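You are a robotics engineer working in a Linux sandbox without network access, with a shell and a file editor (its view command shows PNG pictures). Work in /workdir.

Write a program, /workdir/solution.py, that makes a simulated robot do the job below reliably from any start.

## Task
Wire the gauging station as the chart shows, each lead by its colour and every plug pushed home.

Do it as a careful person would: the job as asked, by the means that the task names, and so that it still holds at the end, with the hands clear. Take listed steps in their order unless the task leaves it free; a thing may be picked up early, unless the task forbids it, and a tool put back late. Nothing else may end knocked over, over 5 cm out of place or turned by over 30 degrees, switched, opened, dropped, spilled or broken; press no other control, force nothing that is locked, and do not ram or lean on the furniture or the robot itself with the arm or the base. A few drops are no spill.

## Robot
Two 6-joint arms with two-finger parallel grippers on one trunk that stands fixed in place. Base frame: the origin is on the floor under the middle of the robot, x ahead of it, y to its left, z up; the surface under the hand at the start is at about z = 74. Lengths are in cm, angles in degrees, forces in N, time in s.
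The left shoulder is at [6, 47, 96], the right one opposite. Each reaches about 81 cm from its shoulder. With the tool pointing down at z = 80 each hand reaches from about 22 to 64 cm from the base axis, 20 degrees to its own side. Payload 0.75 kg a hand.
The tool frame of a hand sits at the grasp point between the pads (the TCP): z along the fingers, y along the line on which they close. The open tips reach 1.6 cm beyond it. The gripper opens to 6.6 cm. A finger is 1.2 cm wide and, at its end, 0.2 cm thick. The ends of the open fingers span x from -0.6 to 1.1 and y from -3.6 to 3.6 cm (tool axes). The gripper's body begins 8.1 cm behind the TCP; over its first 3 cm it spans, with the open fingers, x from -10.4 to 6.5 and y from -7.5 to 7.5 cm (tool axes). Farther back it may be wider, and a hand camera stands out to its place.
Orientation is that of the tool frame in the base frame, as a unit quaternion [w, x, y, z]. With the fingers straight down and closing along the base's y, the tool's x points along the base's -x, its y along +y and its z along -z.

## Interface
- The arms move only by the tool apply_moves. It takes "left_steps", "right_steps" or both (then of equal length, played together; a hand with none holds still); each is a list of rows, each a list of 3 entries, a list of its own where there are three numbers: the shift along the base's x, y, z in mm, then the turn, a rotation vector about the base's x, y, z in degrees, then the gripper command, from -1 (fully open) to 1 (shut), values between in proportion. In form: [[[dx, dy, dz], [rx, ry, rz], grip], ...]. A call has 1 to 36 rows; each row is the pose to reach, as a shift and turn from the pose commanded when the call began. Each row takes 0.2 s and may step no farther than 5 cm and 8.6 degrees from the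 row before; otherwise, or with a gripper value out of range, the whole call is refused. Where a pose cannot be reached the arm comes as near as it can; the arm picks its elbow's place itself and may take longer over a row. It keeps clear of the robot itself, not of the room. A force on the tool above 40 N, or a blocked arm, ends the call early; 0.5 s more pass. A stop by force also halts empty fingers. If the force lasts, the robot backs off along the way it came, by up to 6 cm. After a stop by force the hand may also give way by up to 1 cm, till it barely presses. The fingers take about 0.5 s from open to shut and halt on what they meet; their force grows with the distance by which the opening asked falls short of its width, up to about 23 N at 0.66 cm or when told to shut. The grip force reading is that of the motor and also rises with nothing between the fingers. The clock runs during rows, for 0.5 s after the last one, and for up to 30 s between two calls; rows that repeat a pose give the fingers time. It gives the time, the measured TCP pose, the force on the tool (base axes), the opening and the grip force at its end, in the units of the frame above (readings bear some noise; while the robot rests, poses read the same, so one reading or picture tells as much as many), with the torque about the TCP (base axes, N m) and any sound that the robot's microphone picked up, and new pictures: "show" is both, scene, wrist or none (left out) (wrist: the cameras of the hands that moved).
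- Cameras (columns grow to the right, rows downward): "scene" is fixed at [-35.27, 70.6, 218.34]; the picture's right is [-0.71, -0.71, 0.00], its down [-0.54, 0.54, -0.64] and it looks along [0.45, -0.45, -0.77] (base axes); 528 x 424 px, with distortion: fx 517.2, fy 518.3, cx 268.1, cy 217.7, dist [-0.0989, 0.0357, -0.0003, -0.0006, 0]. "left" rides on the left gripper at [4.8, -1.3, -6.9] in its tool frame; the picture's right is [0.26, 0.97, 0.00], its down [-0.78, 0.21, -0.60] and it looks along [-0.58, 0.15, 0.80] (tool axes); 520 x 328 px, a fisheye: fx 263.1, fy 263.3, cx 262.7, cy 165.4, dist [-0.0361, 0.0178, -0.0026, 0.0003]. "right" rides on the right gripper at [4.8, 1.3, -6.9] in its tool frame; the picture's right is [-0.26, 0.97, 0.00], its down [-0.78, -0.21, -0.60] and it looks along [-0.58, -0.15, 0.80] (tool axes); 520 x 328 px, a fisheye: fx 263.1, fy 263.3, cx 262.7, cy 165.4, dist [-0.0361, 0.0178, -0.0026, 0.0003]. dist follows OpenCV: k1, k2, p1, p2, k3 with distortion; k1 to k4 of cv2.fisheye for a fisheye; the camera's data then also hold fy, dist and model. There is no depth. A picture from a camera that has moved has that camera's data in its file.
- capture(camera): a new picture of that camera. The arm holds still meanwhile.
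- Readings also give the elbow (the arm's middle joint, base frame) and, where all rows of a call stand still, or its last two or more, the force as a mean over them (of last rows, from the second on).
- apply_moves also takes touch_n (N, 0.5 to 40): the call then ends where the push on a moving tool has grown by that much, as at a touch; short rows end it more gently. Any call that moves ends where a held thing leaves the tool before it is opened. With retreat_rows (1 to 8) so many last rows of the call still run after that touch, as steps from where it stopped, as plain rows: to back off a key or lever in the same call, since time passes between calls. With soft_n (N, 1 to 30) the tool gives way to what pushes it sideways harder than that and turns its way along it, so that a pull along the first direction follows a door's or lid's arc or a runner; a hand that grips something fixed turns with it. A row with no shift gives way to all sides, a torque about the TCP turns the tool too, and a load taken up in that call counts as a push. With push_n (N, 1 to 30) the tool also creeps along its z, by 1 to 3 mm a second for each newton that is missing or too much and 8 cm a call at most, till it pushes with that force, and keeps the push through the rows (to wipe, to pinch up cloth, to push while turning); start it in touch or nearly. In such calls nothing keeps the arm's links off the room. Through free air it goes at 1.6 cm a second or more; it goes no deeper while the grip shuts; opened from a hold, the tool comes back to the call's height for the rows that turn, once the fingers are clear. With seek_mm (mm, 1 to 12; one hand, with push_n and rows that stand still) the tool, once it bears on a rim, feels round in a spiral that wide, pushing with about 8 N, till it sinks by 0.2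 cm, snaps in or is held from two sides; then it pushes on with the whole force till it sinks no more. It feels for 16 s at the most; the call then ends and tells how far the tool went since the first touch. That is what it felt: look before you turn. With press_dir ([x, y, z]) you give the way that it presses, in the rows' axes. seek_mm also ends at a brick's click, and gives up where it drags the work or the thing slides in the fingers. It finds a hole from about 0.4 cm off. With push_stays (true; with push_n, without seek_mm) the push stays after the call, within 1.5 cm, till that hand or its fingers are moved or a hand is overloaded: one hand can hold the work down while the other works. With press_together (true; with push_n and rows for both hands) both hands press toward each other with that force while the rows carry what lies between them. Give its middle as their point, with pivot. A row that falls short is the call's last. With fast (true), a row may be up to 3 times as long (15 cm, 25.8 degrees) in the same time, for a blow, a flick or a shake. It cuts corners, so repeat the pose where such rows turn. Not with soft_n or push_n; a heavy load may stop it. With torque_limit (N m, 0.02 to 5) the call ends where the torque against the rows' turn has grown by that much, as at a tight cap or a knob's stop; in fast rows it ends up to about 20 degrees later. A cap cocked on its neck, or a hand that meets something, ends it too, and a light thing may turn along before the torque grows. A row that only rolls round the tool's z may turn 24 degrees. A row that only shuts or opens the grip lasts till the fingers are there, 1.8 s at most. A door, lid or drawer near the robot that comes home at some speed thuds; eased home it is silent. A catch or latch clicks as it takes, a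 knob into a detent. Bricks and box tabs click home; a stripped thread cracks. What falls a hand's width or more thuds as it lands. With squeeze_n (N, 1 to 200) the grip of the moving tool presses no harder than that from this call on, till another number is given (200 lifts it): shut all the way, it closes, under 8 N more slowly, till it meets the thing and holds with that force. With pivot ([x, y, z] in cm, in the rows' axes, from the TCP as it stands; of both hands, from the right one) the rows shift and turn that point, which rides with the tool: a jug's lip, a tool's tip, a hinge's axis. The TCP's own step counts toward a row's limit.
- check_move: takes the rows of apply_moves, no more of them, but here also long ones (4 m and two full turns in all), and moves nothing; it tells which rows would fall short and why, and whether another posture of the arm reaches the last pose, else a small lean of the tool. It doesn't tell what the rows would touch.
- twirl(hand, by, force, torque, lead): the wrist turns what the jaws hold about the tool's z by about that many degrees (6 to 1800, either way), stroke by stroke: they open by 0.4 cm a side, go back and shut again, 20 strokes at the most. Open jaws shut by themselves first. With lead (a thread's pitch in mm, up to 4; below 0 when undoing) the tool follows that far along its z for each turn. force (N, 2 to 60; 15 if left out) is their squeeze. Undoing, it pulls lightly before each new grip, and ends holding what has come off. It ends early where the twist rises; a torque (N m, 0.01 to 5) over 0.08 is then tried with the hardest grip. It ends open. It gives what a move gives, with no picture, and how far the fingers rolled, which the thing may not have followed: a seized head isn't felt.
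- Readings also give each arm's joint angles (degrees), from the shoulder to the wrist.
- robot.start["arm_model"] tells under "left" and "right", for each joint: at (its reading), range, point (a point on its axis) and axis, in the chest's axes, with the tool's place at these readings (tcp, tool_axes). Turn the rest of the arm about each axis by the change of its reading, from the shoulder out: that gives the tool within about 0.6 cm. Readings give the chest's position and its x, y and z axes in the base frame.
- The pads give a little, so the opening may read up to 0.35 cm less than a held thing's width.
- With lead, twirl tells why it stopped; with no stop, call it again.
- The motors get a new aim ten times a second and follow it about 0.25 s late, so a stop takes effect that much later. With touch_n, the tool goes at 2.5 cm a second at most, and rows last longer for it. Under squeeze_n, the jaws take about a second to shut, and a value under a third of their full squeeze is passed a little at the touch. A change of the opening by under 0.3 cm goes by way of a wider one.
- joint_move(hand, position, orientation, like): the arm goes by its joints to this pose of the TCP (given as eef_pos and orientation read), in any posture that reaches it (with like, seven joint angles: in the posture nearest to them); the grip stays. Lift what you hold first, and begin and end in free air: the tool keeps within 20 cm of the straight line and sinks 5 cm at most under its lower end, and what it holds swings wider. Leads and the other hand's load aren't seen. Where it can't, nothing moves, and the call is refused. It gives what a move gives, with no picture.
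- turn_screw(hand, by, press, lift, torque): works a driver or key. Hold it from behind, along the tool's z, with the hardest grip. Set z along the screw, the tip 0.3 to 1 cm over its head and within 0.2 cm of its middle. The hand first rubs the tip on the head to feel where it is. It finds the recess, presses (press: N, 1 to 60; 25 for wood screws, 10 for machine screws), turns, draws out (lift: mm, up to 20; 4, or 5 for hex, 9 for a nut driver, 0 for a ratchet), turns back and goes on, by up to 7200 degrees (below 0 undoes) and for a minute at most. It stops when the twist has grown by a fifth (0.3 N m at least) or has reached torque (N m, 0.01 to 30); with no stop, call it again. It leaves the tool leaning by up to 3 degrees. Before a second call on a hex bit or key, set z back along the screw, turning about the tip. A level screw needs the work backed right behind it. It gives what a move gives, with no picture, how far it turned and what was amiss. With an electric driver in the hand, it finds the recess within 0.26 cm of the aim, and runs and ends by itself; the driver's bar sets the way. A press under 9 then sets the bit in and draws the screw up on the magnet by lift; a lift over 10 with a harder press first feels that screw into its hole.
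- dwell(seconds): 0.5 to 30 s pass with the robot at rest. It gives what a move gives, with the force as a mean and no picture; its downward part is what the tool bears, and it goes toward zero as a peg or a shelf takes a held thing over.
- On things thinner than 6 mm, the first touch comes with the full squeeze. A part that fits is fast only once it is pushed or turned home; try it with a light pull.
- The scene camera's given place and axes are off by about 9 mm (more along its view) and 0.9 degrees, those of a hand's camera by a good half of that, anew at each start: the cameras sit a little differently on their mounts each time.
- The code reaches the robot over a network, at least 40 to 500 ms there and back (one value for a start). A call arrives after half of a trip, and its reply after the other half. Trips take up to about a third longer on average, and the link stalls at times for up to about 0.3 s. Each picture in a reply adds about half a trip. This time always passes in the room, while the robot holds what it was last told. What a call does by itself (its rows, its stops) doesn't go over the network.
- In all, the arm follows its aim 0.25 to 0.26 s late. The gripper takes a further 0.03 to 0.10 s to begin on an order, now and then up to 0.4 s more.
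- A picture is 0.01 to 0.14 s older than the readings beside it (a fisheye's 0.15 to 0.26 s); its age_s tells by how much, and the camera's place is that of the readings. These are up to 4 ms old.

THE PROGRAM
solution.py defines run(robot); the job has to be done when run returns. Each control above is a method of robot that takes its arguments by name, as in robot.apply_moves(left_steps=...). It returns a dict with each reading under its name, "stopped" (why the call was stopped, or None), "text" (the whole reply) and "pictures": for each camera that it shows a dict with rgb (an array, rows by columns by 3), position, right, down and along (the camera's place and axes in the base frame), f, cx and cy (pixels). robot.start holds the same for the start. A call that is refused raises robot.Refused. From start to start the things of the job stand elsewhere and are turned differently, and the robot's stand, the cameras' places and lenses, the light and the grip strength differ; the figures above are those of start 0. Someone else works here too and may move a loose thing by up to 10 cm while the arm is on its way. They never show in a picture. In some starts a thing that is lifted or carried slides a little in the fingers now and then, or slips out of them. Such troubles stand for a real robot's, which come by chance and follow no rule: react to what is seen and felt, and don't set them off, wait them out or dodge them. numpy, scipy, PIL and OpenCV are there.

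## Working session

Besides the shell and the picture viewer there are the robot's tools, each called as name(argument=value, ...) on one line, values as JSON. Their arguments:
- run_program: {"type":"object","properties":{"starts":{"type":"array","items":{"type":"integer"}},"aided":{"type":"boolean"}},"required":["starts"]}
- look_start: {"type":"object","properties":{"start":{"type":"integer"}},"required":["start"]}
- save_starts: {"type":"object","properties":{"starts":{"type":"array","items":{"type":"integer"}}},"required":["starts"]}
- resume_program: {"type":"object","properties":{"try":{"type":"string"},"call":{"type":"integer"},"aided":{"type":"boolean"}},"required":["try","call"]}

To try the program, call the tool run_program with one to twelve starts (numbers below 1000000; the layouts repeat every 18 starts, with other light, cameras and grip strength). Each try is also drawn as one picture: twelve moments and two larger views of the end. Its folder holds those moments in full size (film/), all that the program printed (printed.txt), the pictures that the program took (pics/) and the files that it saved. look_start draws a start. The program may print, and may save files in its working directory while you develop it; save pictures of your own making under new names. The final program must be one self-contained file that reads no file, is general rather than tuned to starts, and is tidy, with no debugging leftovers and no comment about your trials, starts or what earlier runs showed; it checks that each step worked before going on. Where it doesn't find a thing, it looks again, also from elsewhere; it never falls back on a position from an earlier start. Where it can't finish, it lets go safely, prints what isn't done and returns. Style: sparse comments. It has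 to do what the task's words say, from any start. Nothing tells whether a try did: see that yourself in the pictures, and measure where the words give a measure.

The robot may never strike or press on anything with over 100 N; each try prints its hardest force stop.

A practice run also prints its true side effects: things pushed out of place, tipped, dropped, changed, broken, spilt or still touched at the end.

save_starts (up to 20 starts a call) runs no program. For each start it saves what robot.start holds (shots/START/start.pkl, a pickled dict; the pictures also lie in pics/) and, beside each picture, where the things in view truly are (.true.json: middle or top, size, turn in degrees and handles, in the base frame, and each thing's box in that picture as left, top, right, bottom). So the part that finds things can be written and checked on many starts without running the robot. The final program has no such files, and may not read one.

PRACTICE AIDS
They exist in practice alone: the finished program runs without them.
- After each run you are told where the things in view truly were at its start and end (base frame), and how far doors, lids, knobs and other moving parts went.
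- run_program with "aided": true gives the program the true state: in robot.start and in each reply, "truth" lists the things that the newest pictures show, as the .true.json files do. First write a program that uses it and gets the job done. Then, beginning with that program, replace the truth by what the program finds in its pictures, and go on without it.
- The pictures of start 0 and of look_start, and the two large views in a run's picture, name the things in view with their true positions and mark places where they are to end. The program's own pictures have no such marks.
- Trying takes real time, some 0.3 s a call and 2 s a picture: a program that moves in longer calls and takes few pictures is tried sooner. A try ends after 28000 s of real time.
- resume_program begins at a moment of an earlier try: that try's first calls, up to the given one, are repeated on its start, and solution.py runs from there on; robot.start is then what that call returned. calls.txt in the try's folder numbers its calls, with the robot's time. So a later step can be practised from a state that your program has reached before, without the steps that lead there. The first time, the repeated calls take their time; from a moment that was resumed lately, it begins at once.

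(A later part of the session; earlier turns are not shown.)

```bash
cd /workdir && ls -la . src dev runs && wc -l src/*.py && cat build.py && cat src/a_geom.py src/b_view.py
```

```text
.:
total 92
drwxr-xr-x  9 agent agent  4096 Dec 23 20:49 .
drwxr-xr-x 22 root  root   4096 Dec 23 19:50 ..
-rw-r--r--  1 agent agent   270 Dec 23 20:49 build.py
drwxr-xr-x  2 agent agent  4096 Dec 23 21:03 dev
-rw-r--r--  1 agent agent   782 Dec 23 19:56 mont.py
drwxr-xr-x  2 agent agent  4096 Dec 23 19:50 pics
drwxr-xr-x 26 agent agent  4096 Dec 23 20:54 runs
drwxr-xr-x 20 agent agent  4096 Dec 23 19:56 shots
-rw-r--r--  1 agent agent 46938 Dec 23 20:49 solution.py
drwxr-xr-x  2 agent agent  4096 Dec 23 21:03 src
drwxr-xr-x  3 agent agent  4096 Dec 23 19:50 start0
drwxr-xr-x  2 agent agent  4096 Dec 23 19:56 v

dev:
total 37524
drwxr-xr-x 2 agent agent     4096 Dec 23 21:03 .
drwxr-xr-x 9 agent agent     4096 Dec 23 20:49 ..
-rw-r--r-- 1 agent agent      778 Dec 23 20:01 a1.py
-rw-r--r-- 1 agent agent     1536 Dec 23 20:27 a10.py
-rw-r--r-- 1 agent agent     1365 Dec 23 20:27 a11.py
-rw-r--r-- 1 agent agent      347 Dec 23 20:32 a12.py
-rw-r--r-- 1 agent agent     1179 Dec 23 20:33 a13.py
-rw-r--r-- 1 agent agent     2382 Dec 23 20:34 a14.py
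-rw-r--r-- 1 agent agent     2468 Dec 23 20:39 a15.py
-rw-r--r-- 1 agent agent     2542 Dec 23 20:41 a16.py
-rw-r--r-- 1 agent agent      456 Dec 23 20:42 a17.py
-rw-r--r-- 1 agent agent     1220 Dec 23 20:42 a18.py
-rw-r--r-- 1 agent agent     1913 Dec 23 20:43 a19.py
-rw-r--r-- 1 agent agent      804 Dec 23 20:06 a2.py
-rw-r--r-- 1 agent agent      901 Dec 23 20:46 a20.py
-rw-r--r-- 1 agent agent     1535 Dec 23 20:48 a21.py
-rw-r--r-- 1 agent agent      273 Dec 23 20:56 a22.py
-rw-r--r-- 1 agent agent     1071 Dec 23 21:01 a23.py
-rw-r--r-- 1 agent agent      733 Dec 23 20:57 a24.py
-rw-r--r-- 1 agent agent      863 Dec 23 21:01 a25.py
-rw-r--r-- 1 agent agent      999 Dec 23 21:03 a26.py
-rw-r--r-- 1 agent agent      554 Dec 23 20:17 a3.py
-rw-r--r-- 1 agent agent      551 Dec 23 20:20 a4.py
-rw-r--r-- 1 agent agent      329 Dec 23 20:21 a5.py
-rw-r--r-- 1 agent agent      500 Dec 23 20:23 a6.py
-rw-r--r-- 1 agent agent      532 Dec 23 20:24 a7.py
-rw-r--r-- 1 agent agent     1630 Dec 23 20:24 a8.py
-rw-r--r-- 1 agent agent     3436 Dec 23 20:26 a9.py
-rw-r--r-- 1 agent agent     1636 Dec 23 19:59 base0.py
-rw-r--r-- 1 agent agent      534 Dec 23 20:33 cal4.py
-rw-r--r-- 1 agent agent     2463 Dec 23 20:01 cam0.py
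-rw-r--r-- 1 agent agent 25436288 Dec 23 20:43 chart.npy
-rw-r--r-- 1 agent agent     1082 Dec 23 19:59 exp1.py
-rw-r--r-- 1 agent agent     1084 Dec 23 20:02 exp2.py
-rw-r--r-- 1 agent agent     1038 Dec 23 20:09 exp3.py
-rw-r--r-- 1 agent agent     2131 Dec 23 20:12 exp4.py
-rw-r--r-- 1 agent agent      947 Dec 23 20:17 exp5.py
-rw-r--r-- 1 agent agent      718 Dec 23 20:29 exp6.py
-rw-r--r-- 1 agent agent 11424128 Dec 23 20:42 face.npy
-rw-r--r-- 1 agent agent      376 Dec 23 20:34 finger.npy
-rw-r--r-- 1 agent agent      456 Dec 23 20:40 finger2.npy
-rw-r--r-- 1 agent agent     1366 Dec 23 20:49 hook0.py
-rw-r--r-- 1 agent agent     1528 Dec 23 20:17 kin0.py
-rw-r--r-- 1 agent agent     1723 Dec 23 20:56 lib.py
-rw-r--r-- 1 agent agent  1043547 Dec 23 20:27 obs.pkl
-rw-r--r-- 1 agent agent   336957 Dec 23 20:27 tiles.pkl

runs:
total 104
drwxr-xr-x 26 agent agent 4096 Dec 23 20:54 .
drwxr-xr-x  9 agent agent 4096 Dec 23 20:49 ..
drwxr-xr-x  3 agent agent 4096 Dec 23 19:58 002_start7
drwxr-xr-x  4 agent agent 4096 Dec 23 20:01 003_start0
drwxr-xr-x  4 agent agent 4096 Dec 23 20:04 004_start0
drwxr-xr-x  4 agent agent 4096 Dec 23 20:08 005_start0
drwxr-xr-x  4 agent agent 4096 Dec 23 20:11 006_start0
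drwxr-xr-x  4 agent agent 4096 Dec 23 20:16 007_start0
drwxr-xr-x  4 agent agent 4096 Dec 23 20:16 007_start14
drwxr-xr-x  4 agent agent 4096 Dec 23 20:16 007_start4
drwxr-xr-x  4 agent agent 4096 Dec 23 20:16 007_start8
drwxr-xr-x  4 agent agent 4096 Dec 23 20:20 008_start0
drwxr-xr-x  4 agent agent 4096 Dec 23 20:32 009_start4
drwxr-xr-x  4 agent agent 4096 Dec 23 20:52 010_start12
drwxr-xr-x  4 agent agent 4096 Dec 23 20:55 011_start1
drwxr-xr-x  4 agent agent 4096 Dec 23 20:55 011_start10
drwxr-xr-x  4 agent agent 4096 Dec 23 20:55 011_start11
drwxr-xr-x  4 agent agent 4096 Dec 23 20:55 011_start13
drwxr-xr-x  4 agent agent 4096 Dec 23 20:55 011_start15
drwxr-xr-x  4 agent agent 4096 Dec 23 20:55 011_start16
drwxr-xr-x  4 agent agent 4096 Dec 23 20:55 011_start2
drwxr-xr-x  4 agent agent 4096 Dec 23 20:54 011_start3
drwxr-xr-x  4 agent agent 4096 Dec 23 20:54 011_start5
drwxr-xr-x  4 agent agent 4096 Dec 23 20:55 011_start6
drwxr-xr-x  4 agent agent 4096 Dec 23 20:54 011_start7
drwxr-xr-x  4 agent agent 4096 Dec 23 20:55 011_start9

src:
total 80
drwxr-xr-x 2 agent agent 4096 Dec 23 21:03 .
drwxr-xr-x 9 agent agent 4096 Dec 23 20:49 ..
-rw-r--r-- 1 agent agent 1684 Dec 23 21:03 a_geom.py
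-rw-r--r-- 1 agent agent 5543 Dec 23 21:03 b_view.py
-rw-r--r-- 1 agent agent 6784 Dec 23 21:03 c_plug.py
-rw-r--r-- 1 agent agent 3352 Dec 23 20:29 d_socket.py
-rw-r--r-- 1 agent agent 3161 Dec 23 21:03 e_finger.py
-rw-r--r-- 1 agent agent 8277 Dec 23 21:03 f_arm.py
-rw-r--r-- 1 agent agent 9625 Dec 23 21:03 g_station.py
-rw-r--r-- 1 agent agent 4555 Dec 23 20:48 h_chart.py
-rw-r--r-- 1 agent agent 3581 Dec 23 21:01 i_survey.py
-rw-r--r-- 1 agent agent 4854 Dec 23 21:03 j_plan.py
   68 src/a_geom.py
  115 src/b_view.py
  131 src/c_plug.py
   67 src/d_socket.py
   56 src/e_finger.py
  171 src/f_arm.py
  192 src/g_station.py
   88 src/h_chart.py
   87 src/i_survey.py
  104 src/j_plan.py
 1079 total
import sys, glob
parts=[open(f).read().rstrip('\n')+'\n' for f in sorted(glob.glob('/workdir/src/*.py'))]+[open(f).read() for f in sys.argv[1:]]
open('/workdir/solution.py','w').write('\n\n'.join(parts))
compile(open('/workdir/solution.py').read(),'solution.py','exec')
"""Wires the gauging station: reads the chart, then plugs in both ends of each lead.

Lengths are in cm. A frame is a rotation matrix whose columns are its axes.
"""
import copy
import functools
import itertools
import re

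import cv2
import numpy as np
from PIL import Image, ImageDraw, ImageFont
from scipy.optimize import linear_sum_assignment
from scipy.spatial.transform import Rotation

BENCH = 74.0
HANDS = ('left', 'right')
SIDE = {'left': 1.0, 'right': -1.0}
X, Y, Z = np.eye(3)


# Geometry

def unit(v):
    return v / np.maximum(np.linalg.norm(v, axis=-1, keepdims=True), 1e-9)


def turn(vector):
    return cv2.Rodrigues(np.asarray(vector, float))[0]


def turn_of(frame):
    return Rotation.from_matrix(frame).as_rotvec()


def about_y(angle):
    c, s = np.cos(angle), np.sin(angle)
    return np.array([[c, 0, s], [0, 1, 0], [-s, 0, c]])


def about_z(angle):
    c, s = np.cos(angle), np.sin(angle)
    return np.array([[c, -s, 0], [s, c, 0], [0, 0, 1]])


def heading(vector):
    return float(np.degrees(np.arctan2(vector[1], vector[0])))


def tool_frame(yaw, pitch, roll=0.0):
    """Fingers down, leaning by pitch toward yaw and by roll about that way; camera behind."""
    return (about_z(np.radians(yaw)) @ turn(np.radians(roll) * X)
            @ about_y(-np.radians(pitch)) @ np.diag([-1.0, 1.0, -1.0]))


def grid(*axes):
    return np.array(list(itertools.product(*axes)), float)


def box_distance(points, low, high):
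    beyond = np.maximum(points - high, low - points)
    return np.linalg.norm(np.maximum(beyond, 0), axis=-1) + np.minimum(beyond.max(axis=-1), 0)


def ramp(value, low, high):
    return np.clip((value - low) / (high - low), 0, 1)


# Pictures

class View:
    """A picture of a hand's fisheye camera, with the camera's pose."""

    def __init__(self, picture):
        self.rgb = picture['rgb'].astype(np.float32)
        self.pos = np.array(picture['position'], float)
        u, _, vt = np.linalg.svd(np.array([picture[k] for k in ('right', 'down', 'along')], float).T)
        self.frame = u @ vt
        self.focal = np.array([picture['f'], picture['fy']])
        self.centre = np.array([picture['cx'], picture['cy']])
        self.lens = np.append(np.asarray(picture['dist'], float)[3::-1], 1.0)
        self.grey = self.rgb.mean(axis=2)
        self.smooth = cv2.GaussianBlur(self.rgb, (0, 0), 0.6)
        rows, cols = np.indices(self.grey.shape)
        self.round = np.float32(np.linalg.norm((np.dstack([cols, rows]) - self.centre) / self.focal, axis=2) < 0.95)
        self.free = self.round
        self.maps = {}

    def placed(self, pos, frame):
        view = copy.copy(self)
        view.pos, view.frame = pos, frame
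        return view

    def project(self, points):
        q = (points - self.pos) @ self.frame
        radius = np.maximum(np.hypot(q[..., 0], q[..., 1]), 1e-9)
        angle = np.minimum(np.arctan2(radius, q[..., 2]), 1.8)
        scale = angle * np.polyval(self.lens, angle ** 2) / radius
        return q[..., :2] * scale[..., None] * self.focal + self.centre

    def rays(self, pixels):
        flat = (np.asarray(pixels, float) - self.centre) / self.focal
        radius = angle = np.linalg.norm(flat, axis=-1, keepdims=True)
        for _ in range(5):
            angle = radius / np.polyval(self.lens, angle ** 2)
        return np.concatenate([unit(flat) * np.sin(angle), np.cos(angle)], -1) @ self.frame.T

    def sample(self, image, points):
        return pick(image, self.project(points))

    def colour(self, name):
        """How much each pixel looks like a lead's colour, or like 'black' rubber (0 to 1)."""
        if not self.maps:
            self.maps.update(colour_maps(self.smooth))
        return self.maps[name]


def pick(image, pixels):
    """Bilinear samples of an image; 0 outside it."""
    flat = np.asarray(pixels, np.float32).reshape(-1, 2)
    padded = np.pad(flat, ((0, -len(flat) % 256), (0, 0))).reshape(-1, 256, 2)
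    values = cv2.remap(image, padded, None, cv2.INTER_LINEAR)
    return values.reshape(-1, *image.shape[2:])[:len(flat)].reshape(*pixels.shape[:-1], *image.shape[2:])


def colour_maps(rgb):
    top, low = rgb.max(axis=2), rgb.min(axis=2)
    plain = (top > np.percentile(top, 55)) & (low > 0.7 * top) & (top < 250)
    tint = np.median(rgb[plain], axis=0) if plain.any() else np.full(3, 150, np.float32)
    balanced = rgb * (tint.mean() / tint)
    r, g, b = (balanced / (balanced.max(axis=2, keepdims=True) + 12)).transpose(2, 0, 1)
    grey = balanced.mean(axis=2)
    small = cv2.resize(np.minimum(grey, 255).astype(np.uint8), None, fx=0.25, fy=0.25, interpolation=cv2.INTER_AREA)
    lit = np.maximum(small, np.uint8(0.5 * tint.mean()))
    around = cv2.resize(cv2.medianBlur(lit, 21), grey.shape[::-1]).astype(np.float32)
    pale = 1 - ramp(np.maximum(np.maximum(r, g), b) - np.minimum(np.minimum(r, g), b), 0.18, 0.32)
    return {'red': ramp(r - g - np.abs(g - b), 0.12, 0.32),
            'yellow': ramp(np.minimum(g - b, 1.5 * (r - b) - 0.2), 0.18, 0.36),
            'blue': ramp(b - np.maximum(r, g), 0.2, 0.36),
            'green': ramp(g - np.maximum(r, b), 0.12, 0.3),
            'white': ramp(grey / around, 1.03, 1.15) * pale,
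            'black': (1 - ramp(balanced.max(axis=2) / tint.mean(), 0.42, 0.66)).astype(np.float32),
            'pale': pale * ramp(grey / tint.mean(), 0.35, 0.55)}


def peaks(score, radius, least):
    """Rows and columns of a map's local maxima, best first."""
    wide = cv2.dilate(score, np.ones((2 * radius + 1,) * 2, np.uint8))
    found = []
    for spot in sorted(np.argwhere((score >= wide) & (score > least)), key=lambda s: -score[tuple(s)]):
        if all(np.abs(spot - other).max() > radius for other in found):
            found.append(spot)
    return found


def edge_offsets(profile, offsets, weight):
    """Where each row of edge strengths peaks, to a fraction of a step, and how strongly."""
    best = np.clip(np.argmax(profile * weight, axis=1), 1, len(offsets) - 2)
    rows = np.arange(len(profile))
    a, b, c = (profile[rows, best + k] for k in (-1, 0, 1))
    shift = np.clip(0.5 * (a - c) / np.minimum(a - 2 * b + c, -1e-6), -1, 1)
    return offsets[best] + shift * (offsets[1] - offsets[0]), b


def pose_step(view, pos, frame, model, normals, gaps, weights, prior):
    """One robust Gauss-Newton step that moves a model's outline onto the edges found.

    prior is (pos, frame, spread): the expected pose and its spread, in that frame's axes.
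    """
    pos0, frame0, spread = prior
    arms = model @ frame.T
    pixels = view.project(pos + arms)
    moves = [np.broadcast_to(a, arms.shape) for a in frame0.T] + [np.cross(a, arms) for a in frame0.T]
    jac = np.array([((view.project(pos + arms + 1e-3 * m) - pixels) * normals).sum(1) for m in moves]).T / 1e-3
    away = np.r_[pos - pos0, turn_of(frame @ frame0.T)].reshape(2, 3) @ frame0
    stiff = 1 / np.asarray(spread) ** 2
    step = np.zeros(6)
    for width in (2.5, 1.2, 0.7):
        w = weights / (1 + ((gaps - jac @ step) / width) ** 2)
        step = np.linalg.solve(jac.T * w @ jac + np.diag(stiff), jac.T * w @ gaps - stiff * away.ravel())
    return pos + frame0 @ step[:3], turn(frame0 @ step[3:]) @ frame, gaps - jac @ step
```

```bash
cd /workdir && cat src/c_plug.py src/d_socket.py src/e_finger.py
```

```text
# Plugs. A plug's frame sits in the middle of its body, with x along the pin.

COLOURS = ('red', 'yellow', 'blue', 'green', 'white')
BODY_HALF = np.array([1.3, 0.75, 0.75])
PIN_TIP = 2.5


def circle(x, radius, count=24):
    angles = np.arange(count) * 2 * np.pi / count
    return np.c_[np.full(count, x), radius * np.cos(angles), radius * np.sin(angles)]


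def rounded_box(half, radius):
    ball = unit(grid(*[np.linspace(0, 1, 4)] * 3)[1:])
    return ((half - radius + radius * ball) * grid(*[(-1, 1)] * 3)[:, None]).reshape(-1, 3)


BODY = rounded_box(BODY_HALF, 0.25)
BOOT = np.r_[circle(-1.3, 0.5), circle(-2.5, 0.3)]
CORD = np.r_[circle(-2.5, 0.26), circle(-3.5, 0.36)]


class Plug:
    def __init__(self, colour, pos, frame, score=0.0):
        self.colour, self.pos, self.frame = colour, pos, frame
        self.score = self.merit = score

    @property
    def axis(self):
        return self.frame[:, 0]


def outline(view, pos, frame, cloud):
    """The silhouette of a convex cloud: model points on it, their pixels and outward normals, the polygon."""
    pixels = view.project(pos + cloud @ frame.T)
    order = cv2.convexHull(pixels.astype(np.float32), returnPoints=False).ravel()
    order = np.append(order, order[0])
    sides = np.diff(pixels[order], axis=0)
    run = np.r_[0, np.cumsum(np.linalg.norm(sides, axis=1))]
    stops = np.linspace(0, run[-1], int(np.clip(run[-1] / 1.5, 16, 110)), endpoint=False)
    model = np.array([np.interp(stops, run, cloud[order, k]) for k in range(3)]).T
    along = unit(sides[np.searchsorted(run, stops, side='right') - 1])
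    return model, view.project(pos + model @ frame.T), along[:, ::-1] * [1, -1], pixels[order]


def inside(polygon, pixels, margin=0.0):
    normals = unit(np.diff(polygon, axis=0))[:, ::-1] * [1, -1]
    return (pixels @ normals.T - (polygon[:-1] * normals).sum(1)).max(axis=1) < margin


def plug_outline(view, pos, frame):
    """The visible contour of body and boot, and which of its points belong to the boot."""
    body, boot, cord = (outline(view, pos, frame, cloud) for cloud in (BODY, BOOT, CORD))
    from_behind = (view.pos - pos) @ frame[:, 0] < -BODY_HALF[0] - 1.0
    keep_body = ~inside(boot[3], body[1], 1.0)
    keep_boot = ~inside(cord[3], boot[1], 0.5) & (from_behind | ~inside(body[3], boot[1], 1.0))
    model, pixels, normals = (np.r_[body[k][keep_body], boot[k][keep_boot]] for k in range(3))
    return model, pixels, normals, np.arange(len(model)) >= keep_body.sum()


def fit_plug(view, colour, pos, frame, prior, reaches):
    """Refines a plug's pose on the edges of its body and boot; the score is the share that fits."""
    own = view.colour('pale' if colour == 'white' else colour)
    for reach in reaches:
        model, pixels, normals, on_boot = plug_outline(view, pos, frame)
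        offsets = np.linspace(-reach - 0.5, reach + 0.5, int(4 * reach) + 3)
        line = pixels[:, None] + normals[:, None] * offsets[:, None]
        inner, outer = line - 0.9 * normals[:, None], line + 0.9 * normals[:, None]
        strength = np.linalg.norm(pick(view.smooth, outer) - pick(view.smooth, inner), axis=2)
        deep, far = line - 1.8 * normals[:, None], line + 1.8 * normals[:, None]
        body = pick(own, deep) * (1 if colour == 'white' else 1 - 0.8 * pick(own, far))
        boot = pick(view.colour('black'), deep) * (pick(view.grey, outer) > pick(view.grey, inner))
        belongs = np.where(on_boot[:, None], boot, body) + 0.02
        gaps, found = edge_offsets(strength, offsets, belongs * np.exp(-0.5 * (offsets / reach) ** 2))
        right_side = belongs[np.arange(len(gaps)), np.abs(offsets - gaps[:, None]).argmin(1)]
        seen = pick(view.free, pixels) > 0.99
        weights = ramp(found, 6, 40) * ramp(right_side, 0.1, 0.5) * seen
        pos, frame, misses = pose_step(view, pos, frame, model, normals, gaps, 2 * weights, prior)
    fits = (np.abs(misses) < 1.0) * ramp(weights, 0.05, 0.3)
    return Plug(colour, pos, frame, float(fits.mean()))


def plug_likeness(view, colour, pos, axis):
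    """How well plugs at these places and with these axes explain the picture's colours."""
    across = unit(np.cross(axis, pos - view.pos))

    def mean(name, spots):
        points = pos[:, None] + spots[:, :1] * axis[:, None] + spots[:, 1:] * across[:, None]
        return view.sample(view.colour(name), points).mean(axis=1)

    boot = grid((-2.2, -1.9), (-0.12, 0.12))
    return (mean(colour, grid((-0.9, -0.45, 0, 0.45, 0.9), (-0.45, 0, 0.45)))
            - 0.7 * mean(colour, grid((-0.8, 0, 0.8), (-1.35, 1.35)))
            - 0.3 * mean(colour, grid((2.3,), (-0.4, 0, 0.4)))
            + 0.6 * mean('black', boot) - 0.3 * mean(colour, boot)
            - 0.4 * mean('black', grid((-2.3, -2.0), (-0.95, 0.95)))
            + 0.25 * mean(colour, grid((-3.2, -2.9), (0,))))


def plug_at(view, colour, spot, height_doubt):
    """The plug that lies best near a spot, or None."""
    trials = grid(np.radians(np.arange(0, 360, 12)), np.arange(-0.9, 1, 0.3), np.arange(-0.9, 1, 0.3))
    axes = np.c_[np.cos(trials[:, 0]), np.sin(trials[:, 0]), np.zeros(len(trials))]
    places = spot + np.c_[trials[:, 1:], np.zeros(len(trials))]
    likeness = plug_likeness(view, colour, places, axes)
    best = np.argmax(likeness)
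    if likeness[best] < 0.7:
        return None
    pos, frame = places[best], about_z(trials[best, 0])
    reach = np.clip(90 / np.linalg.norm(pos - view.pos), 2, 7)
    prior = (pos, frame, (1, 1, height_doubt, 0.12, 0.06, 0.4))
    plug = fit_plug(view, colour, pos, frame, prior, (reach, 0.7 * reach, 2, 1.5, 1.5))
    plug.merit = plug.score + plug_likeness(view, colour, plug.pos[None], plug.axis[None])[0]
    return plug if plug.score > 0.45 and plug.merit > 1.5 else None


def find_plugs(view, colours, on_bench, height_doubt=0.3):
    """The plugs of these colours that lie on the bench, best first."""
    level = BENCH + BODY_HALF[2]
    xs, ys = np.arange(12, 70, 0.2), view.pos[1] + np.arange(-45, 45, 0.2)
    plane = np.stack(np.broadcast_arrays(xs[:, None], ys, level), -1)
    pixels = view.project(plane)
    allowed = (np.linalg.norm(plane - view.pos, axis=2) < 3.2 * (view.pos[2] - level)) & on_bench(plane)
    allowed &= cv2.dilate(pick(view.colour('black') * view.free, pixels), np.ones((25, 25), np.uint8)) > 0.3
    plugs = []
    for colour in colours:
        top = pick(view.colour(colour) * view.free, pixels)
        blobs = (cv2.GaussianBlur(top, (0, 0), 2.3) - cv2.blur(top, (35, 35))) * allowed
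        plugs += [plug_at(view, colour, plane[tuple(spot)], height_doubt) for spot in peaks(blobs, 6, 0.36)[:15]]
    plugs = sorted(filter(None, plugs), key=lambda p: -p.merit)
    return [p for k, p in enumerate(plugs) if all(np.linalg.norm(p.pos - q.pos) > 1.3 for q in plugs[:k])]
# Sockets. A socket's frame sits on the face of its box, with x into the hole.

DISC, RIM = 0.8, 1.0


def face_points(pos, frame, across, up):
    """Points of a face as an upright picture seen from the front."""
    return pos - np.asarray(across)[None, :, None] * frame[:, 1] + np.asarray(up)[::-1, None, None] * frame[:, 2]


def ring_likeness(view, places, frame, scale=1.0):
    """How much brighter than its dark disc the rim is, in most directions."""
    spokes = circle(0, scale, 16) @ frame.T

    def at(radius):
        points = places[:, None] + radius * spokes
        return np.log(view.sample(view.grey, points) + 8), view.sample(view.free, points) > 0.99

    (rim, rim_seen), (disc, disc_seen) = at((DISC + RIM) / 2), at(0.75 * DISC)
    seen = rim_seen & disc_seen
    contrast = np.clip(rim - disc, -0.3, 0.45) * seen
    return contrast.sum(1) / np.maximum(seen.sum(1), 9) / 0.45


def fit_ring(view, pos, frame, spread, reaches=(3, 2, 1.5)):
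    """Refines a socket's place on the edge between disc and rim; returns it and the share that fits."""
    model = circle(0, DISC, 48)
    prior = (pos, frame, np.r_[spread, 1e-4, 1e-4, 1e-4])
    for reach in reaches:
        pixels = view.project(pos + model @ frame.T)
        along = unit(np.roll(pixels, -1, 0) - np.roll(pixels, 1, 0))
        normals = along[:, ::-1] * [1, -1]
        normals *= np.sign((normals * (pixels - pixels.mean(0))).sum(1))[:, None]
        offsets = np.linspace(-reach - 0.5, reach + 0.5, int(4 * reach) + 3)
        line = pixels[:, None] + normals[:, None] * offsets[:, None]
        inner, outer = (pick(view.smooth, line + s * normals[:, None]).mean(axis=2) for s in (-0.7, 0.7))
        gaps, found = edge_offsets(outer - inner, offsets, np.exp(-0.5 * (offsets / reach) ** 2) / (inner + 30))
        weights = ramp(found / (inner.min(axis=1) + 10), 0.05, 0.25) * (pick(view.free, pixels) > 0.99)
        pos, _, misses = pose_step(view, pos, frame, model, normals, gaps, 4 * weights, prior)
    return pos, float(((np.abs(misses) < 0.6) * ramp(weights, 0.1, 0.5)).mean())


def find_rings(view, ahead=55.0):
    """Socket-like rings on faces that look toward the robot from about that far ahead."""
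    step = 0.12
    across, up = np.arange(-45, 45, step), np.arange(-7, 7, step)
    plane = face_points(np.array([ahead, view.pos[1], BENCH + 4]), np.eye(3), across, up)
    front = np.log(view.sample(view.grey, plane) + 8)
    free = cv2.erode(view.sample(view.free, plane), np.ones((13, 13), np.uint8)) > 0.99
    radii = np.hypot(*np.meshgrid(*[np.arange(-11, 12) * step] * 2))
    scales = (0.72, 0.82, 0.92, 1.03, 1.15, 1.3)
    scores = []
    for scale in scales:
        rim = np.exp(-0.5 * ((radii / scale - (DISC + RIM) / 2) / 0.06) ** 2)
        disc = radii / scale < DISC - 0.12
        scores.append(cv2.filter2D(front, -1, (rim / rim.sum() - disc / disc.sum()).astype(np.float32)))
    rings = []
    for spot in map(tuple, peaks(np.max(scores, axis=0) * free, 8, 0.2)[:60]):
        scale = scales[np.argmax([s[spot] for s in scores])]
        pos = view.pos + (plane[spot] - view.pos) / scale
        if ring_likeness(view, pos[None], np.eye(3))[0] > 0.4:
            pos, score = fit_ring(view, pos, np.eye(3), (3, 3, 3), (2, 1.5, 1.5))
            if score > 0.7:
                rings.append((pos, score))
    return rings


# Fingers, in the tool's frame, with y counted outward from the pad

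def prism(rows):
    """A convex part from rows of x, z, inner y and outer y."""
    rows = np.asarray(rows, float)
    return np.r_[rows[:, [0, 2, 1]], rows[:, [0, 3, 1]]]


BLADE = prism([(-0.2, 1.6, 0, 0.2), (0.78, 1.6, 0, 0.17), (1.82, -3.5, 0.5, 2.38), (-2.62, -5.15, 0.66, 2.38)])
KNUCKLE = prism([(1.77 + x, z - 5.15, 0.5, 2.55) for _, x, z in circle(0, 1.0, 12)])
FINGER_BASE = prism([(2.0, -5.3, 0.5, 2.55), (2.6, -8.1, 0.6, 2.2), (-1.4, -7.2, 0.8, 2.5), (-2.5, -5.5, 0.7, 2.5)])


def both_fingers(part, width, sides=(1, -1)):
    return [(part + width / 2 * Y) * [1, side, 1] for side in sides]


def finger_mask(view, width, sides=(1, -1)):
    """Where the fingers hide the room, for a view that is placed in the tool's frame."""
    mask = np.zeros(view.grey.shape, np.uint8)
    for part, margin in ((BLADE, 5), (KNUCKLE, 13), (FINGER_BASE, 13)):
        for cloud in both_fingers(part, width, sides):
            polygon = [np.round(outline(view, np.zeros(3), np.eye(3), cloud)[1]).astype(np.int32)]
            cv2.fillPoly(mask, polygon, 1)
            cv2.polylines(mask, polygon, True, 1, margin)
    return mask


def blade_outline(view, pos, frame, width, origin):
    knuckles = [outline(view, pos, frame, cloud - origin)[3] for cloud in both_fingers(KNUCKLE, width)]
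    blades = [outline(view, pos, frame, cloud - origin) for cloud in both_fingers(BLADE, width)]
    model, pixels, normals = (np.concatenate([blade[k] for blade in blades]) for k in range(3))
    keep = (model + origin)[:, 2] > -3.2
    keep &= ~inside(knuckles[0], pixels, 6) & ~inside(knuckles[1], pixels, 6) & (pick(view.free, pixels) > 0.99)
    return model[keep], pixels[keep], normals[keep]


def fit_mount(view, width):
    """Where a camera truly sits on its tool, from the fingers' edges; the view is placed in the tool's frame."""
    light = np.log(view.smooth.mean(axis=2) + 10)
    model, _, normals = blade_outline(view, view.pos, np.eye(3), width, view.pos)
    across = np.arange(-1.35, 1.36, 0.15)
    places = view.pos + grid(across, across, np.arange(-2.6, 2.61, 0.2)) @ view.frame.T
    pixels = view.project(places[:, None] + model[::3])
    contrast = pick(light, pixels + 4 * normals[::3]) - pick(light, pixels - 4 * normals[::3])
    pos, frame = places[np.argmax(np.clip(contrast, -0.3, 0.6).sum(1))], np.eye(3)
    prior = (view.pos, np.eye(3), [0.6] * 3 + [0.006] * 3)
    for reach in (7, 5, 3, 2, 2):
        model, pixels, normals = blade_outline(view, pos, frame, width, view.pos)
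        offsets = np.linspace(-reach - 0.5, reach + 0.5, 4 * reach + 3)
        line = pixels[:, None] + normals[:, None] * offsets[:, None]
        inner, outer = (pick(view.grey, line + s * normals[:, None]) for s in (-0.8, 0.8))
        gaps, found = edge_offsets(outer - inner, offsets, np.exp(-0.5 * (offsets / reach) ** 2))
        weights = ramp(found, 4, 20)
        pos, frame, misses = pose_step(view, pos, frame, model, normals, gaps, 0.3 * weights, prior)
    return view.pos + (view.pos - pos) @ frame, frame.T @ view.frame, float(((np.abs(misses) < 1.5) * weights).mean())
```

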